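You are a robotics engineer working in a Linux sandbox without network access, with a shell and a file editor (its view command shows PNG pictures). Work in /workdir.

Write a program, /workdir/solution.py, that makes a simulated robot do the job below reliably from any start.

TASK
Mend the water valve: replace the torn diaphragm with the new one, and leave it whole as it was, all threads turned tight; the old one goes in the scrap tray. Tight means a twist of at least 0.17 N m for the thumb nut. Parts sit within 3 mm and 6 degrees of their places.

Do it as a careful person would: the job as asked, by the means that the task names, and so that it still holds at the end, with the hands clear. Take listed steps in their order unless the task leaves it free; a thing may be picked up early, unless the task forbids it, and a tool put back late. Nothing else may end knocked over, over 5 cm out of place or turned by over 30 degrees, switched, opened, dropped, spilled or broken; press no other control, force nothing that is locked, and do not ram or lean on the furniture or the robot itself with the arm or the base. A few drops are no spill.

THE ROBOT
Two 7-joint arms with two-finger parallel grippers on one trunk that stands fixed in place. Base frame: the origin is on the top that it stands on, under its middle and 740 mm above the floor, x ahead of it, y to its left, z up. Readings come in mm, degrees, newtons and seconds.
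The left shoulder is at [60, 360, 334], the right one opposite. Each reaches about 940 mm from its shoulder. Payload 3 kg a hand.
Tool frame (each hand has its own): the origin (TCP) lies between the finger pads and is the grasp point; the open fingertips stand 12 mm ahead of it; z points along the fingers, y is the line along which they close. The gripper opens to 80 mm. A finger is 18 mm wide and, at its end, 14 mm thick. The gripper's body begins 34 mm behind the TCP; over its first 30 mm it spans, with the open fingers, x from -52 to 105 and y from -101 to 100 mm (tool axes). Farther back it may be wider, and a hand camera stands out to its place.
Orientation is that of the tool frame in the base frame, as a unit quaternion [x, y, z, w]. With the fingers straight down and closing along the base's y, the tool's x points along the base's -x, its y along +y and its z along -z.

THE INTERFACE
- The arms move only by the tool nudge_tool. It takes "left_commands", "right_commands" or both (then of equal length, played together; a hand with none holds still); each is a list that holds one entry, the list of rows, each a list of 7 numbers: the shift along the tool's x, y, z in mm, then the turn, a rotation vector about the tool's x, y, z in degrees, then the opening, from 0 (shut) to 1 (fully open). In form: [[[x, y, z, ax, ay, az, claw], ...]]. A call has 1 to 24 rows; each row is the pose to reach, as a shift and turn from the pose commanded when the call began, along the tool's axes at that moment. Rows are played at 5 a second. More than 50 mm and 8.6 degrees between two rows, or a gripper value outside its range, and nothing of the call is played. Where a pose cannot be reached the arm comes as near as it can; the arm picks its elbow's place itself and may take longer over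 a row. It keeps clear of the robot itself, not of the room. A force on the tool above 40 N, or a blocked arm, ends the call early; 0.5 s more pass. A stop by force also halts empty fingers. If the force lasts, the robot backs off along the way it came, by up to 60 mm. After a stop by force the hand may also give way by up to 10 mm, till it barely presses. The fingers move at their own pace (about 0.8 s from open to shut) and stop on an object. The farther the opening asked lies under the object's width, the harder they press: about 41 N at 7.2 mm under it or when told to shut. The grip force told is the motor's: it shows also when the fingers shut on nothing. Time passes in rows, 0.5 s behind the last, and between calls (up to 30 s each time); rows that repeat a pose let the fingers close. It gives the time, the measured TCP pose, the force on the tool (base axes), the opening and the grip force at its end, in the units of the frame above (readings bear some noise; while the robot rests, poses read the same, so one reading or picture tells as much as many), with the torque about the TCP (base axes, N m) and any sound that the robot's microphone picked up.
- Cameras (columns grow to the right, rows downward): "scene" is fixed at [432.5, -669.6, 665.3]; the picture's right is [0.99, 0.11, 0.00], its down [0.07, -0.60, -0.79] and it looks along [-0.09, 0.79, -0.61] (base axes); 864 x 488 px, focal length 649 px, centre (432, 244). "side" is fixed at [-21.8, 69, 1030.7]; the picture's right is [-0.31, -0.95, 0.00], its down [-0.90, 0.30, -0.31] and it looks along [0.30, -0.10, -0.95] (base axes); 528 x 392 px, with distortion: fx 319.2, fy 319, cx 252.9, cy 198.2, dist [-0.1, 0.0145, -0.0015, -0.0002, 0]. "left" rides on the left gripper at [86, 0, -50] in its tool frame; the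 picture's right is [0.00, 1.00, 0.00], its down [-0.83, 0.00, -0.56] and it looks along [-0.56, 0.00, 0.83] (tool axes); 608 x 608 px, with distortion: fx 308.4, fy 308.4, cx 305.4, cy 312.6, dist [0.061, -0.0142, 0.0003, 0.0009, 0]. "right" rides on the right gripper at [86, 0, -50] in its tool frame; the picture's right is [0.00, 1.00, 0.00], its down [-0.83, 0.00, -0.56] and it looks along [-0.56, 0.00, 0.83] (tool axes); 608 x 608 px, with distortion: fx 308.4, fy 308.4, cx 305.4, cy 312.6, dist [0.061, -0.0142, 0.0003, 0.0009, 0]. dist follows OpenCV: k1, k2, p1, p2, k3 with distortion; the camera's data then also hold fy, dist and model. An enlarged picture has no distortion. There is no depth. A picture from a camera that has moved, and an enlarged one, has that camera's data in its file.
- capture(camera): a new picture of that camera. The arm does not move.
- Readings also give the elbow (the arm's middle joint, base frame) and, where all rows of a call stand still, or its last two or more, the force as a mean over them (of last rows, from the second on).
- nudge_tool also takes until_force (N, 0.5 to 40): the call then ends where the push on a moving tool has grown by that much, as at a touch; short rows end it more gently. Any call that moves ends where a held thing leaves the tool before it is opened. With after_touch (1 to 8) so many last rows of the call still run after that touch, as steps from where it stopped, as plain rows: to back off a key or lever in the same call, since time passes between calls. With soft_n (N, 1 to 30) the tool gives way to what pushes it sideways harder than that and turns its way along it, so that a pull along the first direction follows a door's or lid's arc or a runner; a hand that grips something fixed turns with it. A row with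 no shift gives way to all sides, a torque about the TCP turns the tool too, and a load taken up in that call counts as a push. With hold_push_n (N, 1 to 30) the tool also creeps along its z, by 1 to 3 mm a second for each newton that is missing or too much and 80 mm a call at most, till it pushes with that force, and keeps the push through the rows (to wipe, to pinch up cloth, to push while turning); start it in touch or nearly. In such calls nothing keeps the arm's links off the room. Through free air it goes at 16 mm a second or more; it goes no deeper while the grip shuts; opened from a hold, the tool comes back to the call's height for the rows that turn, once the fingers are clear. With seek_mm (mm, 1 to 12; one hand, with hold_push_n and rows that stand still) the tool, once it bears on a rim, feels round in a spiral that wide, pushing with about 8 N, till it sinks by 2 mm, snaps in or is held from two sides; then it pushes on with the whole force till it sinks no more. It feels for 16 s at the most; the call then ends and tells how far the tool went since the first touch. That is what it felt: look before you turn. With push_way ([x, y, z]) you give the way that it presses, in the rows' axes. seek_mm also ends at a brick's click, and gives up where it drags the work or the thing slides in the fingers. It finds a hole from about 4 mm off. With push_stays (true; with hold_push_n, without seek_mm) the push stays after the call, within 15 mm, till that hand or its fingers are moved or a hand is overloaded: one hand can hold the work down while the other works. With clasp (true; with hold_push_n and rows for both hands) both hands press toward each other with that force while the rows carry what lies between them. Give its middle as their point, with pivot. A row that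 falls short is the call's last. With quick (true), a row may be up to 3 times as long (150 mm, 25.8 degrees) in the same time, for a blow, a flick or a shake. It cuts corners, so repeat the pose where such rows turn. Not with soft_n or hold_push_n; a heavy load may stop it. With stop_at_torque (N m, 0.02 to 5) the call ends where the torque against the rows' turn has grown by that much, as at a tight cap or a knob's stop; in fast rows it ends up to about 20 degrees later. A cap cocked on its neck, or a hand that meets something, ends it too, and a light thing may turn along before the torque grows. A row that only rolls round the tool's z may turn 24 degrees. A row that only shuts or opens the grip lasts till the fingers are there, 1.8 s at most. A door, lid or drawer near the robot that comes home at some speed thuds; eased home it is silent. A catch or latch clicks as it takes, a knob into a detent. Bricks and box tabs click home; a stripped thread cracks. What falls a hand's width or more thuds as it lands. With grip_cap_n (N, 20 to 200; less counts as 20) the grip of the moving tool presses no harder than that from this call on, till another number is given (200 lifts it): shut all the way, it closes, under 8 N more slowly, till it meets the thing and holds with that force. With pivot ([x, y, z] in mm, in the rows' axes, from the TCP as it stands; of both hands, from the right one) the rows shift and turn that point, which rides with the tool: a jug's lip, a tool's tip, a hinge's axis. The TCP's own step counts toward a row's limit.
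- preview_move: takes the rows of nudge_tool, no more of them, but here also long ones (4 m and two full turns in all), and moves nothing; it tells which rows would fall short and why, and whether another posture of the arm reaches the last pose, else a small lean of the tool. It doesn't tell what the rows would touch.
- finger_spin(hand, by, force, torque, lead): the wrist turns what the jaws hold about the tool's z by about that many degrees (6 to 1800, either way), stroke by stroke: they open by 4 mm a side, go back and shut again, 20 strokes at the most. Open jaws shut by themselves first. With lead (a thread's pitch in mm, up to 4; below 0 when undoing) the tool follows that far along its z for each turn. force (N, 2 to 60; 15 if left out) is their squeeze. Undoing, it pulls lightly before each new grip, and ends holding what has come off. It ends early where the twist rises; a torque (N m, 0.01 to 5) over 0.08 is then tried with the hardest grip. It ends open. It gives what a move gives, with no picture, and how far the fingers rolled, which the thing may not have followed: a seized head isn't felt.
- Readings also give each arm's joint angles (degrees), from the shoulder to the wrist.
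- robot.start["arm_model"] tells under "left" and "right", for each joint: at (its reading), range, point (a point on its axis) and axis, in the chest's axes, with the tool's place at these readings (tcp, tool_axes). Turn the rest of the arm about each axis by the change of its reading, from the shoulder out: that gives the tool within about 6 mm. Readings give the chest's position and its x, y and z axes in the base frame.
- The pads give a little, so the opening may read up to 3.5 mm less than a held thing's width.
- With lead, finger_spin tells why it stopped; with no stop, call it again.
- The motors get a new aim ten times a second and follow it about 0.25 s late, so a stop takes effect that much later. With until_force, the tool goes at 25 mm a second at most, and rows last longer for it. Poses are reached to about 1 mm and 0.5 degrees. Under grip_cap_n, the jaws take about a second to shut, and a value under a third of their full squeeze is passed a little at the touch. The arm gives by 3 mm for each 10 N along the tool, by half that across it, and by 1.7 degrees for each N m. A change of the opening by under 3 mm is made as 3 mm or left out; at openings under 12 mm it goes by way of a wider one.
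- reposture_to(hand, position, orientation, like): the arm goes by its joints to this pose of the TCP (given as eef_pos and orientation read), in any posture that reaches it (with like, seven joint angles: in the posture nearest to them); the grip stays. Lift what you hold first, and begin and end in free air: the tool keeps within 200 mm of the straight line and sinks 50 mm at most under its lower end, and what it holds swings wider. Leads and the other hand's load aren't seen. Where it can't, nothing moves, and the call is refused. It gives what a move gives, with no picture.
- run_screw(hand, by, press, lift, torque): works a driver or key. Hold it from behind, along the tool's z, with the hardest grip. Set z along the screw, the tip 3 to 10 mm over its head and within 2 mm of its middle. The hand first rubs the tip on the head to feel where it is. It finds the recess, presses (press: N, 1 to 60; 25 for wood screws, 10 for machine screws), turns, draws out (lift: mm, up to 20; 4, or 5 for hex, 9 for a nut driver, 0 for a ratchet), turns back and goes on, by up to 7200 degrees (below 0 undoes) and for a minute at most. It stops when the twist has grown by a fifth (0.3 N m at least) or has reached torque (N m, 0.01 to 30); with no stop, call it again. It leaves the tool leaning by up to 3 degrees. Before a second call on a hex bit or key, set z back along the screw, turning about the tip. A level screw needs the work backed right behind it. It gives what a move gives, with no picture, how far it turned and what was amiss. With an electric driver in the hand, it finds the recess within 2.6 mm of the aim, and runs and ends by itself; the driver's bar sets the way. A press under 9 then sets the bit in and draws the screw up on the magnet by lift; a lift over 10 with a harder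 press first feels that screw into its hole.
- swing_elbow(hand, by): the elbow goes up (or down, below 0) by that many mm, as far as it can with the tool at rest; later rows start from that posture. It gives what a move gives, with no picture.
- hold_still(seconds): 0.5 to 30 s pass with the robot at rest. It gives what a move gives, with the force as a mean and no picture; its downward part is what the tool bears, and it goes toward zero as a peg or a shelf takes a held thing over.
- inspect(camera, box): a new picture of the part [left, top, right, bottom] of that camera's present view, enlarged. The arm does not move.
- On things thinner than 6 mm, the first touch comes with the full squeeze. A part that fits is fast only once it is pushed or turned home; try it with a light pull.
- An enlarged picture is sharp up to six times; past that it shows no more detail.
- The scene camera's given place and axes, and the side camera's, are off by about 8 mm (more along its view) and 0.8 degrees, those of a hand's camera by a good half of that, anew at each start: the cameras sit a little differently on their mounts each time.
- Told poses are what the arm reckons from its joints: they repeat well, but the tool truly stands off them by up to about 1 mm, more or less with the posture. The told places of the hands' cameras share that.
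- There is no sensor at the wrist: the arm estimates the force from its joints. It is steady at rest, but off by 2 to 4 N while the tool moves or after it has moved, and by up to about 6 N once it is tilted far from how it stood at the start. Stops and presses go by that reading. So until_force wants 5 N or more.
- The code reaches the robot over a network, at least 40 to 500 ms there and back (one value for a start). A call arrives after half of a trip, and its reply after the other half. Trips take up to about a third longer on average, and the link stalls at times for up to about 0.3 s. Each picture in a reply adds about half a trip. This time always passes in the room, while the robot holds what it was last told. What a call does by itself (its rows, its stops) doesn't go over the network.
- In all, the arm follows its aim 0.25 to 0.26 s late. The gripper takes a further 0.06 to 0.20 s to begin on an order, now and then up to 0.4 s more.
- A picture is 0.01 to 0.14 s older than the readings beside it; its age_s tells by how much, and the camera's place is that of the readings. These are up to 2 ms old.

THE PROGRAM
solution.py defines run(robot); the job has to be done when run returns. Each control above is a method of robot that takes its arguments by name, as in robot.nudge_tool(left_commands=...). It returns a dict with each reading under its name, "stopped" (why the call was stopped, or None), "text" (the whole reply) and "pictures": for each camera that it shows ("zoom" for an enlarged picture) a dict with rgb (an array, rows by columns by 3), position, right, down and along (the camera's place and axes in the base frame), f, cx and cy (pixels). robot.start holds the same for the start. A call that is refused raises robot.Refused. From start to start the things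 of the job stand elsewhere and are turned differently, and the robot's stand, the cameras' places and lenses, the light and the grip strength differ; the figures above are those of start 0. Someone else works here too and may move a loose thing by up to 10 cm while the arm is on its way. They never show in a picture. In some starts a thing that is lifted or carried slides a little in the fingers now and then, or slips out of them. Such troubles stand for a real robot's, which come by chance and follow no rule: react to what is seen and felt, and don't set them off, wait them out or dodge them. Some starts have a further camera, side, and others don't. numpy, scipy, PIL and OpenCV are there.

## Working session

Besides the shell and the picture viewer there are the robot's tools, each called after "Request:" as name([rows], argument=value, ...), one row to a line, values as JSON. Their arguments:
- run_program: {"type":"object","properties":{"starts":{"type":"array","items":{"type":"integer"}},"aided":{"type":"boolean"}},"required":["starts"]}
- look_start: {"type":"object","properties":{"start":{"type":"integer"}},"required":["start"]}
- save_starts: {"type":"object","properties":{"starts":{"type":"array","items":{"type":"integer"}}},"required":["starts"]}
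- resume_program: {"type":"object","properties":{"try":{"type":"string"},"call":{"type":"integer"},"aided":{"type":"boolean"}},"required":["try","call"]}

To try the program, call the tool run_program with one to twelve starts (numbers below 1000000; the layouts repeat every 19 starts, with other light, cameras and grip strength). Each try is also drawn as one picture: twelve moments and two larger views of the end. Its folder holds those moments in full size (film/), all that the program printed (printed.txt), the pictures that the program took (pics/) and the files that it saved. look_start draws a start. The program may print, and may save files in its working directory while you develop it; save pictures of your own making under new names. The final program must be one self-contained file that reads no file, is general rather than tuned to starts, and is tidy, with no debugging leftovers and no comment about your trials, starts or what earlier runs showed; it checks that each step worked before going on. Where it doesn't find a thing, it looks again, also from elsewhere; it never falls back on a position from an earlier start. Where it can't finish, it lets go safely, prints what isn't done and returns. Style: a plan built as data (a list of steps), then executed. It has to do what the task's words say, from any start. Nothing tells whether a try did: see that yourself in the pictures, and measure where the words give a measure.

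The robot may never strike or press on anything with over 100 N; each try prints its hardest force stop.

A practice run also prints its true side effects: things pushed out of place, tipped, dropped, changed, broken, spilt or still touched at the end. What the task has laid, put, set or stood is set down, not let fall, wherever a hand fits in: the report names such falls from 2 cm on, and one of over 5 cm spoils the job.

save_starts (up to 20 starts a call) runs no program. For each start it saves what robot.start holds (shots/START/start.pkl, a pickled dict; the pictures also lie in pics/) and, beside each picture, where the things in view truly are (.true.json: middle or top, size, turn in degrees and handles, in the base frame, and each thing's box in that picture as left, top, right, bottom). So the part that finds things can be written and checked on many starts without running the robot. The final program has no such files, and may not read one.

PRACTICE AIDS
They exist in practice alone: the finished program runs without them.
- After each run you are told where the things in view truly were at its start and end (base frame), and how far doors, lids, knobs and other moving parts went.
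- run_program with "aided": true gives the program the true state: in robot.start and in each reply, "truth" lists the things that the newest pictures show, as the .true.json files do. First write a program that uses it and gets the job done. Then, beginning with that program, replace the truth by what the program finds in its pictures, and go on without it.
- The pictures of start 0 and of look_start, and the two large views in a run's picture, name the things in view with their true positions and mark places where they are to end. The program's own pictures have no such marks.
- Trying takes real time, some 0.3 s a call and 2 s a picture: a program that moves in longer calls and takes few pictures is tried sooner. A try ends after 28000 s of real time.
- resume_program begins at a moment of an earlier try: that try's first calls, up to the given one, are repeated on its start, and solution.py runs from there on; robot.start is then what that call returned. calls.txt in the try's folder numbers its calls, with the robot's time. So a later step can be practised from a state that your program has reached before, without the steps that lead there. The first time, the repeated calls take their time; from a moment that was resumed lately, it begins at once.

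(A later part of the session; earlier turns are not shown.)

```bash
cd /workdir && cat src/30_vision.py
```

```text
# ---------------------------------------------------------------- seeing

TINTS = {  # hue, how far from it, least and most saturation
    "any": (0, 180, 0, 1), "grey": (0, 180, 0, 0.3),
    "red": (0, 18, 0.4, 1), "orange": (24, 13, 0.48, 1), "brass": (45, 20, 0.3, 1)}
DIRECTIONS = 8    # edges are sorted into this many directions
COARSE = 4        # pixels to a cell of a depth map
GOOD = 0.5        # share of a thing's outline that has to be found in a picture

# How far a thing may be from where it is expected: mm along and degrees about its own axes.
STANDING = (20, 20, 0.2, 0.1, 0.1, 10)
SEATED = (3, 3, 1, 1, 1, 2)
HELD = (2, 2, 2, 3, 3, 4)
UNSURE = (20, 20, 10, 2, 2, 10)
ANYHOW = (5, 5, 5, 15, 15, 15)

# Turns that point z every way, some 20 degrees apart.
ALL_WAYS = [pose(turn=heading * UP) @ pose(turn=(tilt, 0, 0)) for tilt in range(0, 181, 20)
            for heading in np.arange(0, 360, 360 / max(1, round(18 * np.sin(np.radians(tilt)))))]


class View:
    """A picture of a hand camera. The mount is the camera's true pose in its told frame."""

    def __init__(self, picture, mount, white, blockers):
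        self.told = pose(picture["position"])
        axes = np.array([picture["right"], picture["down"], picture["along"]]).T
        self.told[:3, :3] = Rotation.from_matrix(axes).as_matrix()
        self.mount, self.blockers = mount, blockers
        self.focal = np.array([picture["f"], picture.get("fy", picture["f"])])
        self.principal = np.array([picture["cx"], picture["cy"]]) - 0.5
        self.distortion = np.array(picture.get("dist", np.zeros(5)), float)
        image = picture["rgb"] / white
        self.image = cv2.GaussianBlur((image * (115 / image.mean())).astype(np.float32), (0, 0), 0.8)
        self.size = np.array(self.image.shape[1::-1])

    @property
    def pose(self):
        return self.told @ self.mount

    @property
    def eye(self):
        return self.pose[:3, 3]

    def scale(self, point):
        """Pixels to a millimetre at a point."""
        return self.focal[0] / length(point - self.eye)

    def project(self, points):
        """Pixels and depths of points."""
        local = apply(inverse(self.pose), points)
        depth = np.maximum(local[..., 2], 1e-3)
        x, y = np.clip(local[..., 0] / depth, -3, 3), np.clip(local[..., 1] / depth, -3, 3)
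        if self.distortion.any():
            k1, k2, p1, p2, k3 = self.distortion
            r = np.minimum(x * x + y * y, 2.2)
            gain = 1 + r * (k1 + r * (k2 + r * k3)) + 2 * p1 * y + 2 * p2 * x
            x, y = x * gain + p2 * r, y * gain + p1 * r
        return np.stack([x, y], -1) * self.focal + self.principal, depth

    def normals(self, points, tangents):
        along = unit(self.project(points + 0.1 * tangents)[0] - self.project(points)[0])
        return along[:, ::-1] * (-1, 1)

    def depth_map(self, things):
        """Depth of the nearest of these things, or of the hand's own fingers, over the picture."""
        columns, rows = self.size // COARSE
        pixels = (grid(range(rows), range(columns))[:, ::-1] + 0.5) * COARSE
        flat = cv2.undistortPoints(((pixels - self.principal) / self.focal)[None], np.eye(3), self.distortion)
        ways = np.c_[flat.reshape(-1, 2), np.ones(len(pixels))] @ self.pose[:3, :3].T
        depths, directions = np.full(len(ways), np.inf), unit(ways)
        for thing in things:
            near = length(np.cross(directions, thing.centre - self.eye)) < thing.radius
            depths[near] = np.minimum(depths[near], thing.entry(thing.pose, self.eye, ways[near]))
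        return depths.reshape(rows, columns)

    @cached_property
    def gradients(self):
        return gradients_of(self.image)

    @cached_property
    def grain(self):
        """The gradient that noise alone gives."""
        return max(0.35, np.percentile(np.hypot(*map(length, self.gradients))[::3, ::3], 35))

    def tinted(self, tint):
        """A mask of the pixels that have a tint."""
        hue, saturation, _ = cv2.split(cv2.cvtColor(self.image + 4, cv2.COLOR_RGB2HSV))
        middle, spread, least, most = TINTS[tint]
        return np.uint8((np.abs((hue - middle + 180) % 360 - 180) <= spread) & (least <= saturation) & (saturation <= most))


class Clues:
    """The gradients of a view that tell of a thing, and the zone where its edges may lie."""

    def __init__(self, view, thing):
        mask = view.tinted(thing.tint)
        self.zone, self.grain, self.gradients = cv2.dilate(mask, np.ones((7, 7))), view.grain, view.gradients
        if thing.plain:
            self.gradients = gradients_of(cv2.GaussianBlur(np.float32(np.dstack([50 * mask] * 3)), (0, 0), 1.5))

    def edges(self):
        """Edge pixels in the zone, and the direction bin of every pixel."""
        strongest = np.hypot(*self.gradients).argmax(2)[..., None]
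        dx, dy = (np.take_along_axis(gradient, strongest, 2)[..., 0] for gradient in self.gradients)
        found = cv2.Canny((dx * 50).astype(np.int16), (dy * 50).astype(np.int16),
                          50 * (0.6 + self.grain), 50 * (1.5 + 2 * self.grain), L2gradient=True)
        return found * self.zone > 0, direction_bin(dx, dy)


def gradients_of(image):
    return [cv2.Sobel(image, cv2.CV_32F, dx, 1 - dx) / 8 for dx in (1, 0)]


def direction_bin(dx, dy):
    return np.round(np.arctan2(dy, dx) / np.pi * DIRECTIONS).astype(int) % DIRECTIONS


@dataclass
class Sighting:
    pose: np.ndarray
    support: float = 0.0   # share of the edges in view that lie on edges of the picture
    in_view: float = 0.0   # share of the outline that is in view
    evidence: float = 0.0  # grows with the length of the picture's edges that the pose accounts for

    @property
    def merit(self):
        return self.support * min(1.0, 0.4 + 1.5 * self.in_view)

    def __lt__(self, other):
        return self.merit < other.merit


class Finder:
    """Finds one thing in some views, given the other things that may hide it."""

    def __init__(self, thing, views, others):
        self.thing, self.views, self.others = thing, views, others
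        self.depths = {view: view.depth_map(others + view.blockers) for view in views}
        self.clues = {view: Clues(view, thing) for view in views}

    def visible(self, view, points):
        """Whole pixels of points, and which of them are in the picture and not hidden."""
        pixels, depth = view.project(points)
        inside = ((pixels > 3) & (pixels < view.size - 5)).all(-1)
        x, y = np.moveaxis(np.where(inside[..., None], pixels + 0.5, 0).astype(int), -1, 0)
        front = self.depths[view][y // COARSE, x // COARSE]
        return x, y, inside & (depth * (1 - 6 / view.focal[0]) - 3 < front)

    @cached_property
    def fresh_edges(self):
        """For each view the edges of the thing's tint, by direction, that no other thing accounts for."""
        result = {}
        for view in self.views:
            found, direction = self.clues[view].edges()
            known = np.zeros((DIRECTIONS,) + found.shape, np.uint8)
            for other in self.others:
                points, tangents = other.outline(other.pose, view.eye, max(0.5, 2.5 / view.scale(other.centre)))
                x, y, shown = self.visible(view, points)
                for shift in (-1, 0, 1):
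                    bins = (direction_bin(*view.normals(points, tangents).T) + shift) % DIRECTIONS
                    known[bins[shown], y[shown], x[shown]] = 1
            result[view] = np.array([found & (direction == index) & ~cv2.dilate(layer, np.ones((5, 5))).astype(bool)
                                     for index, layer in enumerate(known)])
        return result

    @cached_property
    def edge_distances(self):
        return {view: np.array([cv2.distanceTransform((~layer).astype(np.uint8), cv2.DIST_L2, 3)
                                for layer in edges | np.roll(edges, 1, 0) | np.roll(edges, -1, 0)])
                for view, edges in self.fresh_edges.items()}

    def likely_centres(self, centres, count):
        """Those centres round which all views show fresh edges in all directions."""
        total, weight = np.zeros(len(centres)), np.full(len(centres), 0.5)
        for view, edges in self.fresh_edges.items():
            x, y, shown = self.visible(view, centres)
            reach = (0.9 * self.thing.radius * view.scale(centres) + 2).astype(int)
            (x0, x1), (y0, y1) = (np.clip([at - reach, at + reach], 0, size) for at, size in zip((x, y), view.size))
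            for layer in edges:
                sums = cv2.integral(layer.astype(np.uint8))
                inside = sums[y1, x1] - sums[y0, x1] - sums[y1, x0] + sums[y0, x0]
                total += shown * np.tanh(inside / (0.6 * reach)) / DIRECTIONS
            weight += shown
        return centres[np.argsort(-total / weight)[:count]]

    def rank(self, centres, turns, step, count):
        """The best distinct poses among all that put the thing's middle at a centre with one of the turns."""
        thing = self.thing
        hits, tries = np.zeros((2, len(turns), len(centres)))
        cells = np.unique(np.round((centres - centres.mean(0))[:, :2] / max(110, thing.radius)), axis=0,
                          return_inverse=True)[1].ravel()
        for cell, (index, turn), view in itertools.product(np.unique(cells), enumerate(turns), self.views):
            members = cells == cell
            middle = centres[members].mean(0)
            points, tangents = thing.outline(pose(middle) @ turn @ pose(-thing.middle), view.eye, thing.radius / 5)
            x, y, shown = self.visible(view, centres[members, None] + (points - middle))
            gaps = self.edge_distances[view][direction_bin(*view.normals(points, tangents).T), y, x].clip(max=1e3)
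            hits[index, members] += (shown / (1 + (gaps / max(1.5, 0.7 * step * view.scale(middle))) ** 2)).sum(1)
            tries[index, members] += 0.75 * shown.sum(1) + 0.25 * len(points)
        scores, best = hits / (tries + 1), []
        rotations = np.array(turns)[:, :3, :3].reshape(-1, 9)
        while len(best) < count and scores.max() > 0:
            index, place = np.unravel_index(scores.argmax(), scores.shape)
            best.append(pose(centres[place]) @ turns[index] @ pose(-thing.middle))
            alike = length(rotations - rotations[index]) < 0.6
            scores[np.ix_(alike, length(centres - centres[place]) < 2.5 * step)] = 0
        return best

    def match(self, view, at, reach):
        """Pairs the outline at a pose with the picture's edges within reach (pixels) of it."""
        scale = view.scale(apply(at, self.thing.middle))
        points, tangents = self.thing.outline(at, view.eye, max(self.thing.radius / 40, 4 / scale))
        shown = self.visible(view, points)[2]
        points, tangents = points[shown], tangents[shown]
        if not len(points):
            return points, np.zeros((0, 2)), np.zeros(0), np.zeros(0), len(shown)
        normals, offsets = view.normals(points, tangents), span(reach + 1, 0.5)
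        along = normals[:, ::-1] * (1, -1)
        probes = view.project(points)[0][:, None] + offsets[:, None] * normals[:, None]
        dx, dy = (sum(cv2.remap(gradient, (probes + shift * along[:, None]).astype(np.float32), None, cv2.INTER_CUBIC)
                      for shift in (-1, 1)) / 2 for gradient in self.clues[view].gradients)
        across, lengthwise = (length(dx * way[:, :1, None] + dy * way[:, 1:, None]) for way in (normals, along))
        before, here, after = across[:, :-2], across[:, 1:-1], across[:, 2:]
        peaks = (here > before) & (here >= after) & (here > 0.5 + 1.3 * view.grain) & (here > 2 * lengthwise[:, 1:-1])
        zone = cv2.remap(self.clues[view].zone, probes[:, 1:-1].astype(np.float32), None, cv2.INTER_NEAREST)
        strength = zone * peaks * here / (here + 2 + 2 * view.grain)
        pick = np.arange(len(points)), (strength * np.exp(-(offsets[1:-1] / reach) ** 2)).argmax(1)
        bend = np.minimum(before[pick] - 2 * here[pick] + after[pick], -1e-6)
        gaps = offsets[1:-1][pick[1]] + np.clip(0.25 * (before[pick] - after[pick]) / bend, -0.5, 0.5)
        return points, normals, gaps, strength[pick], len(shown)

    def fit(self, start, spread, reach):
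        """Draws a pose onto the edges, from reach (mm) away.

        The spread tells how far (mm, degrees; own axes) the thing may plausibly be from the start.
        """
        at, stiffness = start, np.diag(1 / np.square(np.array(spread, float)))
        for share in (1, 0.7, 0.45, 0.25, 0.12, 0, 0):
            offset = inverse(start) @ at
            matrix, pull = stiffness.copy(), -stiffness @ np.r_[offset[:3, 3], turn_of(offset)]
            on_edge = shown = total = 0
            for view in self.views:
                scale = view.scale(apply(at, self.thing.middle))
                pixels = max(2.0, (5 if self.thing.plain else 0.4) * scale, share * reach * scale)
                points, normals, gaps, strength, count = self.match(view, at, pixels)
                levers = np.radians(points - at[:3, 3])
                shifts = [0 * points + axis for axis in at[:3, :3].T] + [np.cross(axis, levers) for axis in at[:3, :3].T]
                slopes = ((view.project(points + 0.1 * np.array(shifts))[0] - view.project(points)[0]) * normals).sum(2) * 10
                weights = strength / (1 + (gaps / (0.3 * pixels)) ** 2) ** 2 / (0.3 * pixels) ** 2 / 4
                matrix += slopes * weights @ slopes.T
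                pull += slopes @ (weights * gaps)
                on_edge += ((strength > 0) & (np.abs(gaps) < 0.5 * pixels)).sum()
                shown, total = shown + len(points), total + count
            change = np.linalg.solve(matrix, pull)
            at = at @ pose(change[:3], change[3:])
        support = on_edge / (shown + 3)
        return Sighting(at, support, shown / (total + 1), on_edge * support ** 2)

    def near(self, guess, reach, spread, yaws=(0,), rolls=(0,), rise=0.0):
        """The best sighting within reach (mm) beside a guess, and within rise above or below it."""
        step = min(reach / 4, self.thing.radius / 12)
        centres = apply(guess, self.thing.middle) + grid(span(reach, step), span(reach, step), span(rise, step))
        if len(centres) > 3000:
            centres = self.likely_centres(centres, 3000)
        turns = [pose(turn=yaw * UP) @ turn_only(guess) @ pose(turn=(roll, 0, 0)) for yaw in yaws for roll in rolls]
        starts = self.rank(centres, turns, step, 4 if reach < 25 else 10)
        best = max(self.fit(start, spread, 1.5 * step) for start in [guess] + starts)
        if step > 2.5:
            finer = self.near(best.pose, step, spread, span(3 * (len(yaws) > 1), 1.5), rise=min(rise, step))
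            return max(best, finer)
        for _ in range(2):
            best = max(best, self.fit(best.pose, spread, 3))
        return best

    def any_way(self, place, reach):
        """The best sighting within reach (mm) of a place on the table, however the part lies there.

        Its round core is found first, and then its turn about the core's axis.
        """
        part, core = self.thing, Finder(self.thing.core, self.views, self.others)
        step = core.thing.radius / 5.5
        centres = place + grid(span(reach, step), span(reach, step), np.arange(7, 115, step))
        gaps = clearance(centres, self.others)
        centres = core.likely_centres(centres[(gaps > -4) & (gaps < core.thing.radius)], 4000)
        nudges = [pose(turn=turn) for turn in grid(span(8, 8), span(8, 8), [0])]
        sightings = [Sighting(part.pose)]
        for start in core.rank(centres, ALL_WAYS, step, 16):
            around = apply(start, part.middle) + grid(*[span(step, step / 3)] * 3)
            for at in core.rank(around, [turn_only(start) @ nudge for nudge in nudges], step / 2, 1):
                at = core.fit(at, ANYHOW, step).pose
                spins = [turn_only(at) @ pose(turn=yaw * UP) for yaw in part.yaws]
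                sightings += [self.fit(spun, ANYHOW, step / 2) for spun in self.rank(apply(at, [part.middle]), spins, step / 2, 1)]
        return max(sightings, key=lambda seen: seen.evidence * (clearance(apply(seen.pose, part.skin), self.others).min() > -5))


def solve_mount(told, seen):
    """The camera's mount and the valve's pose from its told poses and the valve as seen from each; and the misfit."""
    first = told[0] @ seen[0]

    def errors(x):
        mount, at = pose(x[:3], x[3:6]), first @ pose(x[6:9], x[9:])
        offsets = [inverse(at) @ camera @ mount @ valve for camera, valve in zip(told, seen)]
        return np.concatenate([offset[:3, 3] for offset in offsets] + [turn_of(offset) for offset in offsets]
                              + [x[:3] / 30, x[3:6] / 2, [10 * (at[2, 3] - RIM_HEIGHT)]])

    x = least_squares(errors, np.zeros(12), loss="soft_l1", f_scale=0.5).x
    return pose(x[:3], x[3:6]), first @ pose(x[6:9], x[9:]), length(errors(x)[:3 * len(told)]) / len(told) ** 0.5
```

```bash
cd /workdir && cat src/40_arm.py src/50_bench.py
```

```text
# ---------------------------------------------------------------- an arm with its hand and camera

FULL_OPENING = 80.0
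CRUISE = 345.0        # at this height of the TCP a hand clears all that stands on the table
REACH = (335, 780)    # from the shoulder, seen from above: nearer, the arm folds up
EASY_REACH = 650      # farther, it may have to lean round the other arm
WRIST = np.vstack([Cylinder(52, -60, 115).skin(25), Block((-45, -300, -35), (45, -60, 35)).skin(35)])
JOINT_MARGINS = np.array([10, 10, 10, 5, 10, 8, 32])
JOINT_STEPS = np.array([3, 3, 3, 3.5, 5, 5, 6])  # degrees a row
WORK_CENTRE = np.array([280.0, 0.0, 0.0])  # of the part of the table that both arms reach


class Arm:
    def __init__(self, robot, name):
        self.robot, self.name = robot, name
        self.load = self.grip = None  # the part in the fingers, and its pose in the tool frame
        self.load_width = 0.0
        self.read(robot.start)
        self.opening = min(self.width, FULL_OPENING)
        model, picture = robot.start["arm_model"][name], robot.start["pictures"][name]
        chest = pose(robot.start["chest position"])
        chest[:3, :3] = np.transpose(robot.start["chest axes"])
        self.axes, self.points = unit(model["axis"] @ chest[:3, :3].T), apply(chest, model["point"])
        self.ranges, self.shoulder = np.array(model["range"]), self.points[0]
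        self.first_joints, self.first_pose = self.joints, self.pose
        outward = np.sign(self.shoulder[1])
        self.hub, self.ahead, self.aside = (
            hand_down(place * (1, 1, 0) + CRUISE * UP, self.easy_yaw(place))
            for place in (WORK_CENTRE, self.shoulder + (390, 50 * outward, 0), self.shoulder + (60, 370 * outward, 0)))
        self.mount, self.white = pose(), None
        self.first_view = View(picture, self.mount, 128, [])

    # ------------------------------------------------------------ kinematics

    def links(self, joints):
        """How each link has moved since the start, at these joint angles."""
        turns = [pose(point, axis * angle) @ pose(-point)
                 for axis, point, angle in zip(self.axes, self.points, joints - self.first_joints)]
        return np.array(list(itertools.accumulate(turns, np.matmul)))

    def tool_at(self, joints):
        return self.links(joints)[-1] @ self.first_pose

    def wrist_at(self, joints):
        """Points on the forearm and the wrist's housing, which bulges on the side that faces the other arm."""
        inward = -np.sign(self.shoulder[1]) * self.axes[5]
        onward = np.sign(self.axes[4] @ (self.points[5] - self.points[3])) * self.axes[4]
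        frame = pose(self.points[5])
        frame[:3, :3] = np.c_[np.cross(onward, inward), onward, inward]
        return apply(self.links(joints)[4] @ frame, WRIST)

    def posture(self, tool):
        """The joint angles that reach a tool pose with the elbow up, or None."""
        joints = np.array([0.0, 0, 0, 120, 0, 60, 0])
        upright = np.diag([0, 0, 0.02, 0, 0.01, 0, 0])
        for _ in range(25):
            links = self.links(joints)
            at = links[-1] @ self.first_pose
            axes = np.einsum("nij,nj->ni", links[:, :3, :3], self.axes)
            levers = at[:3, 3] - [apply(link, point) for link, point in zip(links, self.points)]
            slopes = np.c_[np.radians(np.cross(axes, levers)), 5 * axes].T
            error = np.r_[tool[:3, 3] - at[:3, 3], 5 * turn_of(tool @ inverse(at))]
            change = np.linalg.lstsq(np.vstack([slopes, upright]), np.r_[error, -upright @ joints], rcond=None)[0]
            joints += change * min(1, 40 / (np.abs(change).max() + 1e-9))
            if length(error) < 0.5 and np.abs(change).max() < 1:
                middle = self.ranges[6].mean()
                joints[6] = middle + (joints[6] - middle + 180) % 360 - 180
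                room = np.minimum(joints - self.ranges[:, 0], self.ranges[:, 1] - joints)
                return joints if (room > JOINT_MARGINS).all() else None
        return None

    def ease(self, point):
        """How far a point lies inside the ring that the arm works in."""
        distance = length(point[:2] - self.shoulder[:2])
        return min(distance - REACH[0], REACH[1] - distance)

    def easy_yaw(self, point):
        """The hand's yaw over a point that has the wrist in the middle of its range."""
        x, y, _ = point - self.shoulder
        return np.degrees(np.arctan2(y, x)) + np.sign(self.shoulder[1]) * self.ranges[6].mean()

    # ------------------------------------------------------------ the load

    def take(self, part):
        self.load, self.load_width, self.grip = part, self.width, inverse(self.pose) @ part.pose

    def squash(self, share):
        """Notes that the fingers squash the load to this share of its width."""
        self.load.squash = inverse(self.grip) @ np.diag([1, share, 1, 1]) @ self.grip

    @property
    def bulk(self):
        """Points all over the hand and its load, in the tool frame."""
        load = [apply(self.grip, self.load.skin)] if self.load else []
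        return np.vstack([PALM, finger_points(round(self.width))] + load)

    def release(self):
        if self.load:
            self.load.squash, self.load = pose(), None

    # ------------------------------------------------------------ moving

    def read(self, reply):
        self.pose = pose(reply[self.name + "_eef_pos"])
        self.pose[:3, :3] = Rotation.from_quat(reply[self.name + "_orientation"]).as_matrix()
        self.joints, self.width = np.array(reply[self.name + "_joint angles"]), reply[self.name + "_width"]
        if self.load:
            self.load.pose = self.pose @ self.grip
            if self.width < self.load_width - 5:
                part = self.load
                part.sure = False
                self.release()
                raise Setback(f"the {part.name} slipped out of the fingers")
        return reply["stopped"]

    def play(self, rows, **options):
        """Plays rows of shift and turn, and tells why they were stopped, if they were."""
        rows = [[*map(float, row), self.opening / FULL_OPENING] for row in rows]
        return self.read(self.robot.nudge_tool(**{self.name + "_commands": [rows]}, **options))

    def rows_to(self, path):
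        rows, last = [], np.zeros(3)
        for step in inverse(self.pose) @ np.array(path):
            turn = turn_of(step)
            last = min(turn, turn - 360 * unit(turn), key=lambda same: length(same - last))
            rows.append(np.r_[step[:3, 3], last])
        return rows

    def can_follow(self, path):
        rows = [[*map(float, row), 1.0] for row in self.rows_to(path[::-1 - len(path) // 24][::-1])]
        return "every row is in reach" in self.robot.preview_move(**{self.name + "_commands": [rows]})["text"]

    def follow(self, waypoints, pace):
        """Goes through free air; the pace is in mm a row."""
        while waypoints:
            path = [step for start, goal in zip([self.pose] + waypoints, waypoints)
                    for step in between(start, goal, pace)]
            if self.play(self.rows_to(path[:24])):
                raise Setback(f"the {self.name} arm was stopped on its way")
            waypoints = path[24:]

    def settle(self, goal, pace=10):
        """Goes straight to a pose and trims what is left."""
        for _ in range(4):
            error = inverse(self.pose) @ goal
            if length(error[:3, 3]) < 0.35 and length(turn_of(error)) < 0.5:
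                break
            self.follow([goal], pace)

    def feel(self, goal, force=6):
        """Goes slowly toward a pose, and tells whether it met something."""
        pace = max(2.5, length(goal[:3, 3] - self.pose[:3, 3]) / 23)
        return bool(self.play(self.rows_to(between(self.pose, goal, pace)), until_force=force))

    def press(self, way, seek):
        """Presses lightly along a way; the tool gives way sideways, or feels round as wide as seek (mm)."""
        options = {"seek_mm": seek + 1} if seek else {"soft_n": 2}
        self.play(np.zeros((10, 6)), hold_push_n=8, push_way=(way @ self.pose[:3, :3]).tolist(), **options)

    def open_to(self, opening, gently=False):
        """Sets the fingers, and from now on how hard they may squeeze."""
        self.opening = min(opening, FULL_OPENING)
        self.play(np.zeros((1, 6)), grip_cap_n=20 if gently else 200)

    def roll(self, angle, opening, sink=0.0):
        """Sets the fingers, then rolls round the tool's axis while sinking along it."""
        self.opening = opening
        return self.play(np.outer(steps(0, 1, 23.5 / max(abs(angle), 1)), [0, 0, sink, 0, 0, angle]))

    @property
    def wound(self):
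        """How far the tool is rolled from the middle of the wrist's range."""
        return np.sign(self.axes[6] @ self.first_pose[:3, 2]) * (self.joints[6] - self.ranges[6].mean())

    def wind(self, angle, opening):
        if self.roll(angle - self.wound, opening):
            raise Setback(f"the {self.name} wrist was stopped")

    def meets_twist(self, torque):
        """Grips what is between the fingers, turns it a little, and tells whether it withstood a torque."""
        reason = self.read(self.robot.finger_spin(hand=self.name, by=60, force=40, torque=torque, lead=PITCH))
        self.opening = self.width
        return "rose to the torque" in (reason or "")

    def swing_to(self, *stops):
        """Rises clear of everything, then goes by the joints from stop to stop, with the elbow up."""
        if self.pose[2, 3] < CRUISE - 5:
            self.follow([raised(self.pose, CRUISE - self.pose[2, 3])], 40)
        for tool in stops:
            self.read(self.robot.reposture_to(hand=self.name, position=tool[:3, 3].tolist(),
                                              orientation=Rotation.from_matrix(tool[:3, :3]).as_quat().tolist(),
                                              like=self.posture(tool).tolist()))

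    def rest(self):
        self.swing_to(self.ahead, self.aside)

    # ------------------------------------------------------------ the camera

    def view(self, centre=None, radius=None):
        """A new picture: the whole view, or enlarged round a point."""
        if centre is None or self.white is None:
            picture = self.robot.capture(camera=self.name)["pictures"][self.name]
            if self.white is None:
                table = picture["rgb"][:len(picture["rgb"]) // 4]
                self.white = np.median(table.reshape(-1, 3), axis=0)
        if centre is not None:
            point, size = apply(self.first_pose @ inverse(self.pose), centre), self.first_view.size
            half = int(np.clip(1.1 * radius * self.first_view.scale(point), size.min() / 12, size.min() / 2))
            middle = np.clip(self.first_view.project(point)[0].astype(int), half, size - half)
            box = np.r_[middle - half, middle + half].tolist()
            picture = self.robot.inspect(camera=self.name, box=box)["pictures"]["zoom"]
        return View(picture, self.mount, self.white, [Thing("hand", fingers(self.width) + [HAND_BODY], pose=self.pose)])


# ---------------------------------------------------------------- what is where, and getting about

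SLACK = 11      # the fingers open by this much more than a part is wide
FAR_EDGE = 690  # the arms go no farther ahead, for the wall behind the table


class Bench:
    """The things and the arms. One arm works at a time while the other rests aside."""

    def __init__(self, robot):
        self.arms = {name: Arm(robot, name) for name in ("left", "right")}
        self.arm = None
        self.mast, self.trunk = mast(), robot_body([arm.shoulder for arm in self.arms.values()])
        self.body, self.frame, self.tray = valve_body(), valve_frame(), scrap_tray()
        self.parts = [valve_cover(), thumb_nut("first nut", -STUD_Y), thumb_nut("second nut", STUD_Y), push_plate(),
                      diaphragm("torn diaphragm", "grey", True), diaphragm("new diaphragm", "red", False)]
        self.things = [self.body, self.frame, leaflet(), self.tray] + self.parts
        self.taken = []         # spots where something was felt that should not be there
        self.tried = []         # tool poses of the grips that were tried in this step
        self.disturbed = False  # a mishap may have shifted the parts in the open valve

    def others(self, *left_out):
        return [thing for thing in self.things if thing.sure and thing not in left_out]

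    @property
    def valve(self):
        return Group([self.body] + [part for part in self.parts if part.seated])

    # ------------------------------------------------------------ moving

    def use(self, arm):
        """Hands the work to an arm, or brings it back to the hub if its elbow has strayed or it is hemmed in."""
        if self.arm not in (None, arm):
            self.withdraw()
        if self.arm is None:
            self.arm = arm
            arm.swing_to(arm.ahead, arm.hub)
        elif abs(arm.joints[2]) > 35 or not self.route(arm.hub):
            self.travel(arm.hub)
            arm.swing_to(arm.hub)

    def withdraw(self):
        if self.arm:
            self.travel(self.arm.hub)
            self.arm.rest()
            self.arm = None

    def arms_for(self, *points):
        """The arms by how easily they reach all the points, or else the first of them."""
        def merit(arm):
            ease = min(arm.ease(point) for point in points)
            return (ease > 0, min(ease, 60) if ease > 0 else arm.ease(points[0]), arm is self.arm)
        return sorted(self.arms.values(), key=merit, reverse=True)

    def best_arm(self, point):
        return self.arms_for(point)[0]

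    def has_room(self, tool, opening, part, margin, room=headroom):
        """Whether the arm reaches a pose, with such room between the hand and all things but the part."""
        tips, palm, others = apply(tool, finger_points(opening)), apply(tool, PALM), self.others(part)
        if (tips[:, 2].min() < 1.5 or palm[:, 2].min() < 5 or room(tips, others, 1.5) < 0
                or room(palm, others, margin) < 0 or self.trunk.distance(palm).min() < margin):
            return False
        joints = self.arm.posture(tool)
        if joints is None:
            return False
        wrist = self.arm.wrist_at(joints)
        return min(wrist[:, 2].min() - 15, FAR_EDGE - wrist[:, 0].max(), headroom(wrist, others, 15),
                   self.mast.distance(wrist).min() - 20) > 0

    def arch(self, track, postures):
        """The poses of a track, raised in one arch that is just high enough to clear all things."""
        bulk, others, needs = self.arm.bulk, self.others(self.arm.load), []
        for step, joints in zip(track, postures):
            points = np.vstack([apply(step, bulk), self.arm.wrist_at(joints)])
            needs.append(step[2, 3] - min(headroom(points, others, 10), points[:, 2].min() - 10))
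        heights = np.minimum(np.maximum.accumulate(needs), np.maximum.accumulate(needs[::-1])[::-1])
        return [raised(step, max(0, height - step[2, 3])) for step, height in zip(track, maximum_filter1d(heights, 3))]

    def route(self, goal, beyond=()):
        """A clear way to a pose and the poses beyond it, straight or by the middle of the table; or None."""
        arm, last = self.arm, self.arm.posture(goal)
        if last is None:
            return None
        middle = arm.posture(hand_down(WORK_CENTRE + 130 * UP))[:6]
        for vias in ([], [np.r_[middle, arm.joints[6]], np.r_[middle, last[6]]]):
            postures = [arm.joints]
            for joints in vias + [last]:
                count = int(np.abs((joints - postures[-1]) / JOINT_STEPS).max()) + 2
                postures += list(np.linspace(postures[-1], joints, count)[1:])
            track = self.arch([arm.pose, *map(arm.tool_at, postures[1:-1]), goal], postures) + [goal]
            if (all(self.trunk.distance(apply(step, PALM)).min() > 4 for step in track)
                    and arm.can_follow(track + list(beyond))):
                return track
        return None

    def travel(self, goal, beyond=()):
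        """Goes to a pose if the arm can get there, and on through the poses beyond. Tells whether it went."""
        route = self.route(goal, beyond)
        if route:
            self.arm.follow(route, 40)
        return bool(route)

    # ------------------------------------------------------------ looking

    def finder(self, thing, views):
        return Finder(thing, views, self.others(*thing.members) + [self.trunk])

    def find(self, thing, views, reach, spread, least=GOOD, **search):
        """Looks for a thing round its believed pose, and notes where it is. Tells whether it was seen."""
        return self.note(thing, self.finder(thing, views).near(thing.pose, reach, spread, **search), least)

    def note(self, thing, sighting, least):
        if sighting.merit < least:
            return False
        for member, offset in thing.members.items():
            member.pose, member.sure = sighting.pose @ offset, True
        if thing is self.arm.load:
            self.arm.grip = inverse(self.arm.pose) @ thing.pose
        return True

    def close_view(self, thing):
        return self.arm.view(apply(thing.pose, thing.middle), min(thing.radius, 65 if isinstance(thing, Group) else 90) + 10)

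    def look(self, thing):
        """Takes a close look at a thing that should be where it is believed to be."""
        views = [self.close_view(thing)]
        if thing is self.arm.load:
            yaws = span(6 * thing.keyed, 6)
            return (self.find(thing, views, 5, HELD, 0.65, rise=5, yaws=yaws)
                    or self.find(thing, views, 10, ANYHOW, rise=10, yaws=yaws))
        if isinstance(thing, Group):
            return self.find(thing, views, 5, SEATED, 0.35, rise=2, rolls=span(2, 1))
        if thing in self.valve.members:
            return self.find(thing, views, 5, SEATED, rise=2)
        if thing.standing:
            thing.pose = pose(thing.pose[:3, 3] * (1, 1, 0), yaw_of(thing.pose) * UP)
            return self.find(thing, views, max(9, thing.radius / 4), STANDING)
        return self.find(thing, views, 6, ANYHOW, rise=4)

    def gauge(self, part):
        """Sees how much the fingers squash the soft part that they have just gripped."""
        finder = self.finder(part, [self.close_view(part)])

        def sighting(share):
            self.arm.squash(share)
            return finder.fit(part.pose, HELD, 2)
        self.arm.squash(max(steps(0.7, 1, 0.01), key=sighting))

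    def lookouts(self, place, height, yaws):
        """Stops over a place at each of the yaws, or as near to it as the hand has room."""
        for yaw in yaws:
            for position in np.linspace(place + height * UP, self.arm.hub[:3, 3], 6):
                lookout = hand_down(position, yaw)
                if self.has_room(lookout, FULL_OPENING, self.arm.load, 15) and self.travel(lookout):
                    yield lookout
                    break

    def scan(self, thing, point, reach, height):
        """The best sighting of a thing within reach of a point, from three sides."""
        place = point * (1, 1, 0)
        if not self.arm.load:
            self.use(self.best_arm(place))
        yaws = self.arm.easy_yaw(place) + np.copysign(100, self.arm.wound) * span(1, 1)
        finder = self.finder(thing, [self.arm.view(point, reach + thing.radius) for _ in self.lookouts(place, height, yaws)])
        upright = finder.near(pose(place), reach, STANDING, thing.yaws)
        if upright.merit > 0.75 or thing not in self.parts:
            return upright
        seated = finder.near(raised(self.body.pose @ pose(thing.seat), thing.thread), 8, ANYHOW, rise=5)
        return max(upright, seated, finder.any_way(place, reach), key=lambda sighting: sighting.evidence)

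    def search(self, thing):
        """Finds a thing that is not where it was: round that place first, then all over the table."""
        last, centre = thing.pose, thing.centre * (1, 1, 0) + 20 * UP
        places = WORK_CENTRE + grid((-150, 50, 250), span(400, 200), [20])
        for place in [centre] + sorted(places, key=lambda place: length(place - centre)):
            sighting = glimpse = self.scan(thing, place, 130, 200)
            if 0.3 < glimpse.merit < 0.7:
                sighting = self.scan(thing, apply(glimpse.pose, thing.middle), 25, 140)
            if self.note(thing, sighting, min(0.55, 1.1 - glimpse.merit)):
                if thing.pose[:3, 1] @ last[:3, 1] < 0:
                    thing.pose = thing.pose @ pose(turn=180 * UP)
                return
        raise Failure(f"the {thing.name} was not found")
```

```bash
cd /workdir && head -c 29000 src/60_job.py
```

```text
# ---------------------------------------------------------------- the steps of the job

STROKE = 258.0                  # degrees that the wrist turns a nut at a time
FEED = PITCH * STROKE / 360     # how far the nut travels in a stroke
TIGHT = 0.3                     # N m that a nut is tried with, well over the 0.17 that it must have
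DROP = 50                       # from this height a part is lowered by feel
MOST_LEAN = 72                  # degrees that a hand may lean to set a part down
HOVER = 40                      # from this far the fingers go for a part


@dataclass
class Choice:
    """A pose for the tool, the pose from which it goes straight there, and the width between the pads."""
    hover: np.ndarray
    tool: np.ndarray
    width: float
    slack: float = SLACK

    @property
    def opening(self):
        return min(round(self.width) + self.slack, FULL_OPENING)

    def way_back(self):
        yield self.tool
        yield from between(self.tool, self.hover, 8)


class Job(Bench):
    def clear_hands(self):
        for arm in self.arms.values():
            arm.rest()

    # ------------------------------------------------------------ getting to know the scene

    def find_valve(self):
        self.use(self.best_arm(WORK_CENTRE))
        self.body.pose, self.frame.pose = pose(WORK_CENTRE + RIM_HEIGHT * UP), pose(WORK_CENTRE)
        for part in self.parts:
            part.pose = self.body.pose @ pose(part.seat)
        for _ in self.lookouts(WORK_CENTRE, CRUISE, (0, -20, 45, 110, 180, -110)):
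            whole = Group([*self.valve.members, self.frame])
            if self.find(whole, [self.arm.view()], 260, UNSURE, yaws=span(85, 10)):
                return
        raise Failure("the valve was not found")

    def calibrate(self, arm):
        """Finds how a hand's camera sits on its mount, from views of the valve from all round."""
        self.use(arm)
        centre = self.body.pose[:3, 3] * (1, 1, 0)
        centre += max(0, 15 - arm.ease(centre)) * unit((centre - arm.shoulder) * (1, 1, 0))
        views, seen = [], []
        self.travel(hand_down(centre + 130 * UP, arm.easy_yaw(centre)))
        for angle in span(130, 65):
            arm.wind(angle, FULL_OPENING)
            view = self.close_view(self.valve)
            if self.find(self.valve, [view], 20 if len(views) < 3 else 6, UNSURE, rise=10):
                views.append(view)
                seen.append(inverse(view.pose) @ self.body.pose)
                arm.mount, at, misfit = solve_mount([view.told for view in views], seen)
                self.note(self.valve, Sighting(at), 0)
        if len(views) < 4 or misfit > 1.0:
            raise Setback(f"the views of the {arm.name} camera do not agree")
        self.frame.pose = pose(at[:3, 3] * (1, 1, 0), yaw_of(at) * UP)
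        arm.wind(0, FULL_OPENING)

    def survey(self, *things):
        views = []
        for _ in self.lookouts(WORK_CENTRE - (60, 0, 0), CRUISE, (20, -10, 60, 110, 180, -110)):
            views.append(self.arm.view())
            for thing in things:
                if len(views) > 1 and not thing.sure:
                    thing.pose = pose(WORK_CENTRE)
                    self.find(thing, views[-3:], 420, STANDING, least=0.6, yaws=thing.yaws)
            if all(thing.sure for thing in things):
                break
        for thing in things:
            self.locate(thing)

    def locate(self, thing):
        if not thing.sure:
            self.search(thing)
            if thing in self.parts:
                thing.seated = self.in_place(thing, thing.thread)

    def offset(self, part):
        """The part's pose as seen from its place in the whole valve."""
        return inverse(self.body.pose @ pose(part.seat)) @ part.pose

    def in_place(self, part, play=0.0):
        """Whether a part is in its place, or at most the play above it."""
        offset = self.offset(part)
        return (length(offset[:2, 3]) < 2.5 and -2.5 < offset[2, 3] < play + 2.5 and tilt_of(offset) < 4
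                and (not part.keyed or abs(yaw_of(offset)) < 4))

    def check(self, part):
        """Looks at a part that should be at hand, and finds it if it is not."""
        if part.seated:
            self.look(self.valve)
        part.sure = self.look(part)
        part.seated = part.sure and self.in_place(part, part.thread)
        self.locate(part)

    # ------------------------------------------------------------ picking up and setting down

    def awkwardness(self, tool):
        """Small for a hand that is square to the valve, so that it sees both studs, and has its wrist at ease."""
        easy = hand_down(tool[:3, 3], self.arm.easy_yaw(tool[:3, 3]))
        return 3 * abs(tool[:3, 0] @ self.body.pose[:3, 1]) - tool[:3, 0] @ easy[:3, 0] / 2

    def approach(self, part, choices):
        """Goes to the hover pose of the first choice that has room, and gives that choice."""
        for margin, options in zip((12, 4), itertools.tee(choices)):
            for choice in options:
                if (all(self.has_room(step, choice.opening, part, margin, leeway) for step in choice.way_back())
                        and self.has_room(choice.hover, choice.opening, self.arm.load, margin)
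                        and self.travel(choice.hover, [choice.tool, choice.tool @ pose(-HOVER * UP)])):
                    return choice
        return None

    def holds(self, part):
        """Rows of cost, tool pose and width for the proper holds on a part; those along its axis cost least."""
        holds = list(itertools.islice(part.holds(), 1 if part.seated else None))
        for spin in range(0, 360, 15):
            turn = pose(turn=spin * UP)
            upright = (self.body.pose if part.keyed else part.pose) @ turn @ holds[0][1]
            if not part.keyed or self.arm.posture(upright) is not None:
                cost = self.awkwardness(upright)
                yield from ((lean + cost, part.pose @ turn @ tool, width) for lean, tool, width in holds)

    def choices(self, grips, slack):
        """The grips from above, the cheapest first, and those last that are like one that came to nothing."""
        def cost(grip):
            return grip[0] + 25 * sum(length(((tried - grip[1]) / (1, 1, 1, 40)).ravel()) < 1 for tried in self.tried)
        return [Choice(tool @ pose(-HOVER * UP), tool, width, slack)
                for _, tool, width in sorted(grips, key=cost) if tool[2, 2] < -0.5]

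    def enclose(self, part, goal=None):
        """Brings the open fingers round a part, and gives its width between them."""
        for arm in self.arms_for(part.centre, part.centre if goal is None else goal):
            self.use(arm)
            choice = (self.approach(part, self.choices(self.holds(part), SLACK))
                      or not part.seated and self.approach(part, self.choices(part.pinches(), SLACK // 2)))
            if choice:
                break
        else:
            raise Failure(f"there is no room to grip the {part.name}")
        self.tried.append(choice.tool)
        target = apply(inverse(part.pose), choice.tool[:3, 3])
        if part.seated:
            self.look(self.valve)
        if not self.look(part):
            part.sure = part.seated = False
            raise Setback(f"the {part.name} is not where it was")
        tool = pose(apply(part.pose, target)) @ turn_only(choice.tool)
        self.arm.open_to(choice.opening)
        self.arm.follow([tool @ pose((10 - HOVER) * UP)], 10)
        if self.arm.feel(tool, force=10):
            self.back_off()
            raise Setback(f"the fingers met something on their way to the {part.name}")
        self.arm.settle(tool)
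        return choice.width

    def grip(self, part, width):
        opening = self.arm.opening
        self.arm.open_to(0)
        if not width / 3 < self.arm.width < width + 2:
            self.arm.open_to(opening)
            self.back_off()
            raise Setback(f"the fingers missed the {part.name}")
        self.arm.take(part)
        part.seated = False
        if part.soft:
            self.gauge(part)

    def way_out(self, part):
        """The steepest direction in which the hand can take a gripped part from among the other things."""
        others = self.others(part)
        points = apply(self.arm.pose, self.arm.bulk)
        gaps = clearance(points, others)
        points = points[(gaps > 1) & (gaps < HOVER)]
        return max((turn[:3, 2] for turn in ALL_WAYS if turn[2, 2] > 0),
                   key=lambda way: min(0, clearance(points + steps(0, HOVER, 4)[:, None, None] * way, others).min()))

    def pick(self, part, goal=None):
        if self.arm.load not in (None, part):
            self.set_aside(self.arm.load)
        self.locate(part)
        if part.thread:
            self.unscrew(part)
        if self.arm.load is None:
            seated = part.seated
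            self.grip(part, self.enclose(part, goal))
            low = self.arm.pose
            if self.arm.feel(moved(low, (part.lead_in + 4) * UP if seated else HOVER * self.way_out(part)), force=15):
                self.arm.feel(low)
                self.let_go()
                self.check(part)
                raise Setback(f"the {part.name} was caught")

    def back_off(self):
        self.arm.follow([self.arm.pose @ pose(-HOVER * UP)], 15)

    def let_go(self):
        self.arm.release()
        self.arm.open_to(self.arm.width + SLACK)
        self.back_off()

    def free_fingers(self):
        """Lowers whatever the shut fingers may still hold onto what is below, and lets it go."""
        arm = self.arm
        if arm and arm.opening == 0:
            arm.release()
            arm.open_to(0)
            if arm.width > 2:
                arm.feel(raised(arm.pose, min(0, 16 - arm.pose[2, 3])))
            self.let_go()

    def free_spots(self, part, goal):
        """Poses on the bare table with room for the part and for fingers round it, the handiest first."""
        (height, width), taker = part.hold, self.best_arm(goal)

        def cost(place):
            stretch = max(length(place[:2] - arm.shoulder[:2]) for arm in (self.arm, taker)) - EASY_REACH
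            return length(place - part.centre) + 4 * max(0, stretch) + 1000 * (taker.ease(place) < 15)
        for quarter in (0, 2, 1, 3) if part.keyed else (0,):
            turn = pose(turn=(yaw_of(self.body.pose) + 90 * quarter) * UP)
            footprint = apply(turn, part.skin[::len(part.skin) // 60]) * (1, 1, 0) + 2 * UP
            places, given = WORK_CENTRE + grid(span(240, 12), span(480, 12), [0]), []
            for thing in self.others(part) + self.taken + [self.trunk]:
                places = places[thing.distance(places[:, None] + footprint).min(1) > (32 if thing in self.parts else 18)]
            for place in sorted(places, key=cost):
                spot = moved(turn, place)
                if (self.arm.ease(place) > 15 and all(length(place - other) > 35 for other in given)
                        and any(self.has_room(spot @ hand_down(height * UP, yaw), width + SLACK, part, 20)
                                for yaw in (0, 180, 135, -135))):
                    given.append(place)
                    yield spot

    def rests(self, part):
        """Poses in which the hand can rest the held part on a top, from the most upright to the easiest."""
        hold, rests = inverse(self.arm.grip), []
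        tips = finger_points(round(self.arm.width) + SLACK)
        for tilt in np.unique((180 - tilt_of(hold) - steps(0, MOST_LEAN, 3)).clip(0))[::-1]:
            at = pose(turn=tilt * unit(np.cross(UP, hold[:3, 2])))
            foot = apply(at, part.skin)[:, 2].min()
            lowest = min(foot, apply(at @ hold, tips)[:, 2].min() - 2, apply(at @ hold, PALM)[:, 2].min() - 6)
            if foot - lowest < (12 if part.soft else 1) or not rests:
                rests.insert(0, raised(at, -lowest))
        return rests[:-1:8] + rests[-1:]

    def ways_down(self, part, spot, rest):
        tools = (spot @ pose(turn=yaw * UP) @ rest @ inverse(self.arm.grip) for yaw in part.free_yaws)
        return [Choice(raised(tool, DROP), tool, self.arm.width) for tool in sorted(tools, key=self.awkwardness)]

    def can_right(self, part, at):
        """Whether a part let go at a pose will stand, or else lie where a leaning hand can take it by its top."""
        place, yaw = at[:3, 3] * (1, 1, 0) + 25 * UP, np.degrees(np.arctan2(at[1, 2], at[0, 2]))
        tools = (hand_down(place, yaw + turn) @ pose(turn=(0, lean, 0)) for turn, lean in ((0, 50), (180, -32)))
        return tilt_of(at) < part.tipping or any(self.has_room(tool, FULL_OPENING, part, 45) for tool in tools)

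    def set_down(self, part, tool):
        """Lowers the held part by feel to where the tool has this pose, and lets it go."""
        self.arm.feel(raised(tool, -min(8, apply(tool, PALM)[:, 2].min() - 2)))
        if self.arm.pose[2, 3] > tool[2, 3] + 10:
            self.taken.append(Thing("taken spot", [Cylinder(25, 0, 10)], pose=pose(part.centre * (1, 1, 0))))
            self.arm.follow([raised(tool, DROP)], 15)
            raise Setback(f"something lies where the {part.name} was to go")
        self.let_go()
        self.check(part)

    def set_aside(self, part, goal=None):
        self.pick(part)
        self.look(part)
        goal = self.body.centre if goal is None else goal
        choices = (choice for rest in self.rests(part) for spot in self.free_spots(part, goal)
                   for choice in self.ways_down(part, spot, rest) if self.can_right(part, choice.tool @ self.arm.grip))
        choice = self.approach(part, choices)
        if choice is None:
            part.sure = False
            self.free_fingers()
            raise Setback(f"there is no free place for the {part.name}")
        self.set_down(part, choice.tool)
        if not part.standing:
            raise Setback(f"the {part.name} does not stand upright yet")

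    def scrap(self, part):
        tray = self.tray
        self.locate(tray)
        self.pick(part, tray.centre)
        self.look(part)
        choice = self.approach(part, (choice for rest in reversed(self.rests(part))
                                      for choice in self.ways_down(part, raised(tray.pose, TRAY_FLOOR), rest)))
        if choice is None:
            self.set_aside(part, tray.centre)
            raise Setback(f"the {part.name} has to be gripped anew")
        expected = tray.centre
        tray.sure = self.look(tray)
        if not tray.sure:
            raise Setback(f"the {tray.name} is not where it was")
        tool = moved(choice.tool, tray.centre - expected)
        self.arm.follow([raised(tool, DROP - 10)], 10)
        self.set_down(part, tool)
        if not self.in_tray(part):
            raise Setback(f"the {part.name} is not in the {tray.name}")

    def in_tray(self, part):
        return (np.abs(apply(inverse(self.tray.pose), part.centre)) < (35, 25, 25)).all()

    # ------------------------------------------------------------ fitting parts

    def line_up(self, part, mate):
        """Brings the held part to just over its place, or over the top of the mate that it goes onto."""
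        for _ in range(3):
            self.look(self.valve)
            self.look(part)
            shift = apply(self.offset(mate), 2 * mate.middle) * (1, 1, 0) if mate else np.zeros(3)
            spin = 0 if part.keyed else yaw_of(self.offset(part))
            goal = self.body.pose @ pose(part.seat + shift + (part.lead_in + 3) * UP, spin * UP)
            miss = length(goal[:3, 3] - part.pose[:3, 3])
            self.arm.settle(goal @ inverse(self.arm.grip))
            if miss < 1.2:
                break

    def lower_home(self, part, mate):
        """Lowers the held part into its place, feeling round if it does not go. Tells whether it went."""
        arm = self.arm
        for attempt in range(4):
            self.line_up(part, mate)
            over, down = arm.pose, -self.body.pose[:3, 2]
            arm.feel(moved(over, (part.lead_in + 6 - part.thread) * down))
            if self.offset(part)[2, 3] > part.thread + 1.5:
                arm.press(down, seek=attempt)
            if self.offset(part)[2, 3] < part.thread + 1.5:
                return True
            arm.settle(over, 5)
        return False

    def review(self, part, *under):
        """Looks at the uppermost part in the open valve, on which something may have fallen."""
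        self.use(self.best_arm(self.body.centre))
        self.travel(hand_down(self.body.pose[:3, 3] + 80 * UP, self.arm.easy_yaw(self.body.centre)))
        self.check(part)
        if not part.seated:
            self.fit(part, *under)
        self.disturbed = False

    def fit(self, part, *under):
        """Puts a part in its place, on the parts that must lie under it (the uppermost first)."""
        if self.arm.load is not part:
            self.locate(part)
            if part.seated:
                return
            if not part.standing:
                self.set_aside(part)
            if under and self.disturbed:
                self.review(*under)
        self.pick(part, self.body.centre)
        arm = self.arm
        tools = sorted((self.body.pose @ pose(part.seat, yaw * UP) @ inverse(arm.grip) for yaw in part.free_yaws),
                       key=self.awkwardness)
        choices = [Choice(raised(tool, part.lead_in + 13), tool, arm.width) for tool in tools if tilt_of(tool) > 148]
        if not (self.approach(part, choices) and self.lower_home(part, under[0] if under else None)):
            self.set_aside(part)
            raise Setback(f"the {part.name} has to be gripped anew")
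        self.let_go()
        part.seated = True
        self.check(part)
        if not part.seated:
            raise Setback(f"the {part.name} does not sit in its place")

    # ------------------------------------------------------------ the thumb nuts

    def turn_nut(self, nut, way, travel):
        """Turns a nut down (way 1) or up (way -1) stroke by stroke, and ends with the fingers open round it.

        Going down, the fingers squeeze so gently that they slide round the nut once it is home.
        """
        arm, width = self.arm, nut.hold[1]
        arm.open_to(width + SLACK, gently=way > 0)
        for _ in range(int(max(travel, 0) / FEED + 1.7)):
            sink = min(way * FEED, max(0, self.offset(nut)[2, 3]))
            arm.wind(-way * STROKE / 2, width + SLACK)
            if way > 0:
                arm.open_to(width - 9, gently=True)
            if arm.roll(way * STROKE, width - 9, sink):
                break
            nut.pose = nut.pose @ pose(-sink * UP)
        arm.open_to(width + SLACK)

    def unscrew(self, nut):
        self.locate(nut)
        if not nut.seated:
            return
        width = self.enclose(nut)
        arm = self.arm
        self.turn_nut(nut, -1, nut.thread - self.offset(nut)[2, 3])
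        self.grip(nut, width)
        low = arm.pose
        stuck = arm.feel(raised(low, 5), force=8)
        self.look(self.valve)
        self.look(nut)
        if stuck or self.offset(nut)[2, 3] < nut.thread + 2.5:
            arm.feel(low)
            self.let_go()
            nut.seated = True
            raise Setback(f"the {nut.name} is still on its thread")

    def tighten(self, nut):
        self.locate(nut)
        if not nut.seated:
            self.fit(nut)
        self.enclose(nut)
        self.turn_nut(nut, 1, 1.25 * self.offset(nut)[2, 3])
        self.arm.wind(0, self.arm.opening)
        tight = any(self.arm.meets_twist(TIGHT) for _ in range(3))
        self.back_off()
        self.check(nut)
        if not (tight and self.in_place(nut)):
            raise Setback(f"the {nut.name} is not tight yet")

    # ------------------------------------------------------------ the last look

    def check_scrap(self, part):
        self.use(self.best_arm(self.tray.centre))
        place = self.tray.centre * (1, 1, 0)
        next(self.lookouts(place, 120, self.arm.easy_yaw(place) + span(90, 45)), None)
        self.tray.sure = self.look(self.tray)
        self.check(part)
        self.locate(self.tray)
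        if not self.in_tray(part):
            self.scrap(part)


PLAN = [
    (Job.clear_hands,),
    (Job.find_valve,),
    (Job.calibrate, "left"),
    (Job.calibrate, "right"),
    (Job.survey, "leaflet", "scrap tray", "new diaphragm"),
    (Job.unscrew, "first nut"),
    (Job.set_aside, "first nut"),
    (Job.unscrew, "second nut"),
    (Job.set_aside, "second nut"),
    (Job.set_aside, "cover"),
    (Job.set_aside, "push plate"),
    (Job.scrap, "torn diaphragm"),
    (Job.fit, "new diaphragm"),
    (Job.fit, "push plate", "new diaphragm"),
    (Job.fit, "cover", "push plate", "new diaphragm"),
    (Job.fit, "first nut"),
    (Job.tighten, "first nut"),
    (Job.fit, "second nut"),
    (Job.tighten, "second nut"),
    (Job.tighten, "first nut"),
    (Job.check_scrap, "torn diaphragm"),
    (Job.withdraw,),
]
ATTEMPTS = 15


def describe(step):
    return " ".join([step[0].__name__.replace("_", " "), *step[1:2]])


def take_step(job, step):
    named = {item.name: item for item in [*job.things, *job.arms.values()]}
    job.tried.clear()
    for _ in range(ATTEMPTS):
        try:
            if job.arm and not job.arm.load:
                job.free_fingers()
            return step[0](job, *(named[name] for name in step[1:]))
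        except Setback as setback:
            print(f"{describe(step)}: {setback}")
            job.disturbed = True
    raise Failure("too many setbacks")


def give_up(job, robot):
    """Sets down what is held and takes the hands away, as far as that can be done."""
    load = job.arm and job.arm.load
    for step in ([(Job.set_aside, load.name)] if load else []) + [(Job.free_fingers,), (Job.withdraw,)]:
        try:
            take_step(job, step)
        except (Failure, robot.Refused) as failure:
            print(f"{describe(step)}: {failure}")


def run(robot):
    job = Job(robot)
    for index, step in enumerate(PLAN):
        try:
            take_step(job, step)
        except (Failure, robot.Refused) as failure:
            print(f"Stopped: {failure}. Not done: {'; '.join(map(describe, PLAN[index:]))}.")
            give_up(job, robot)
            return
    print("The valve is mended.")
```

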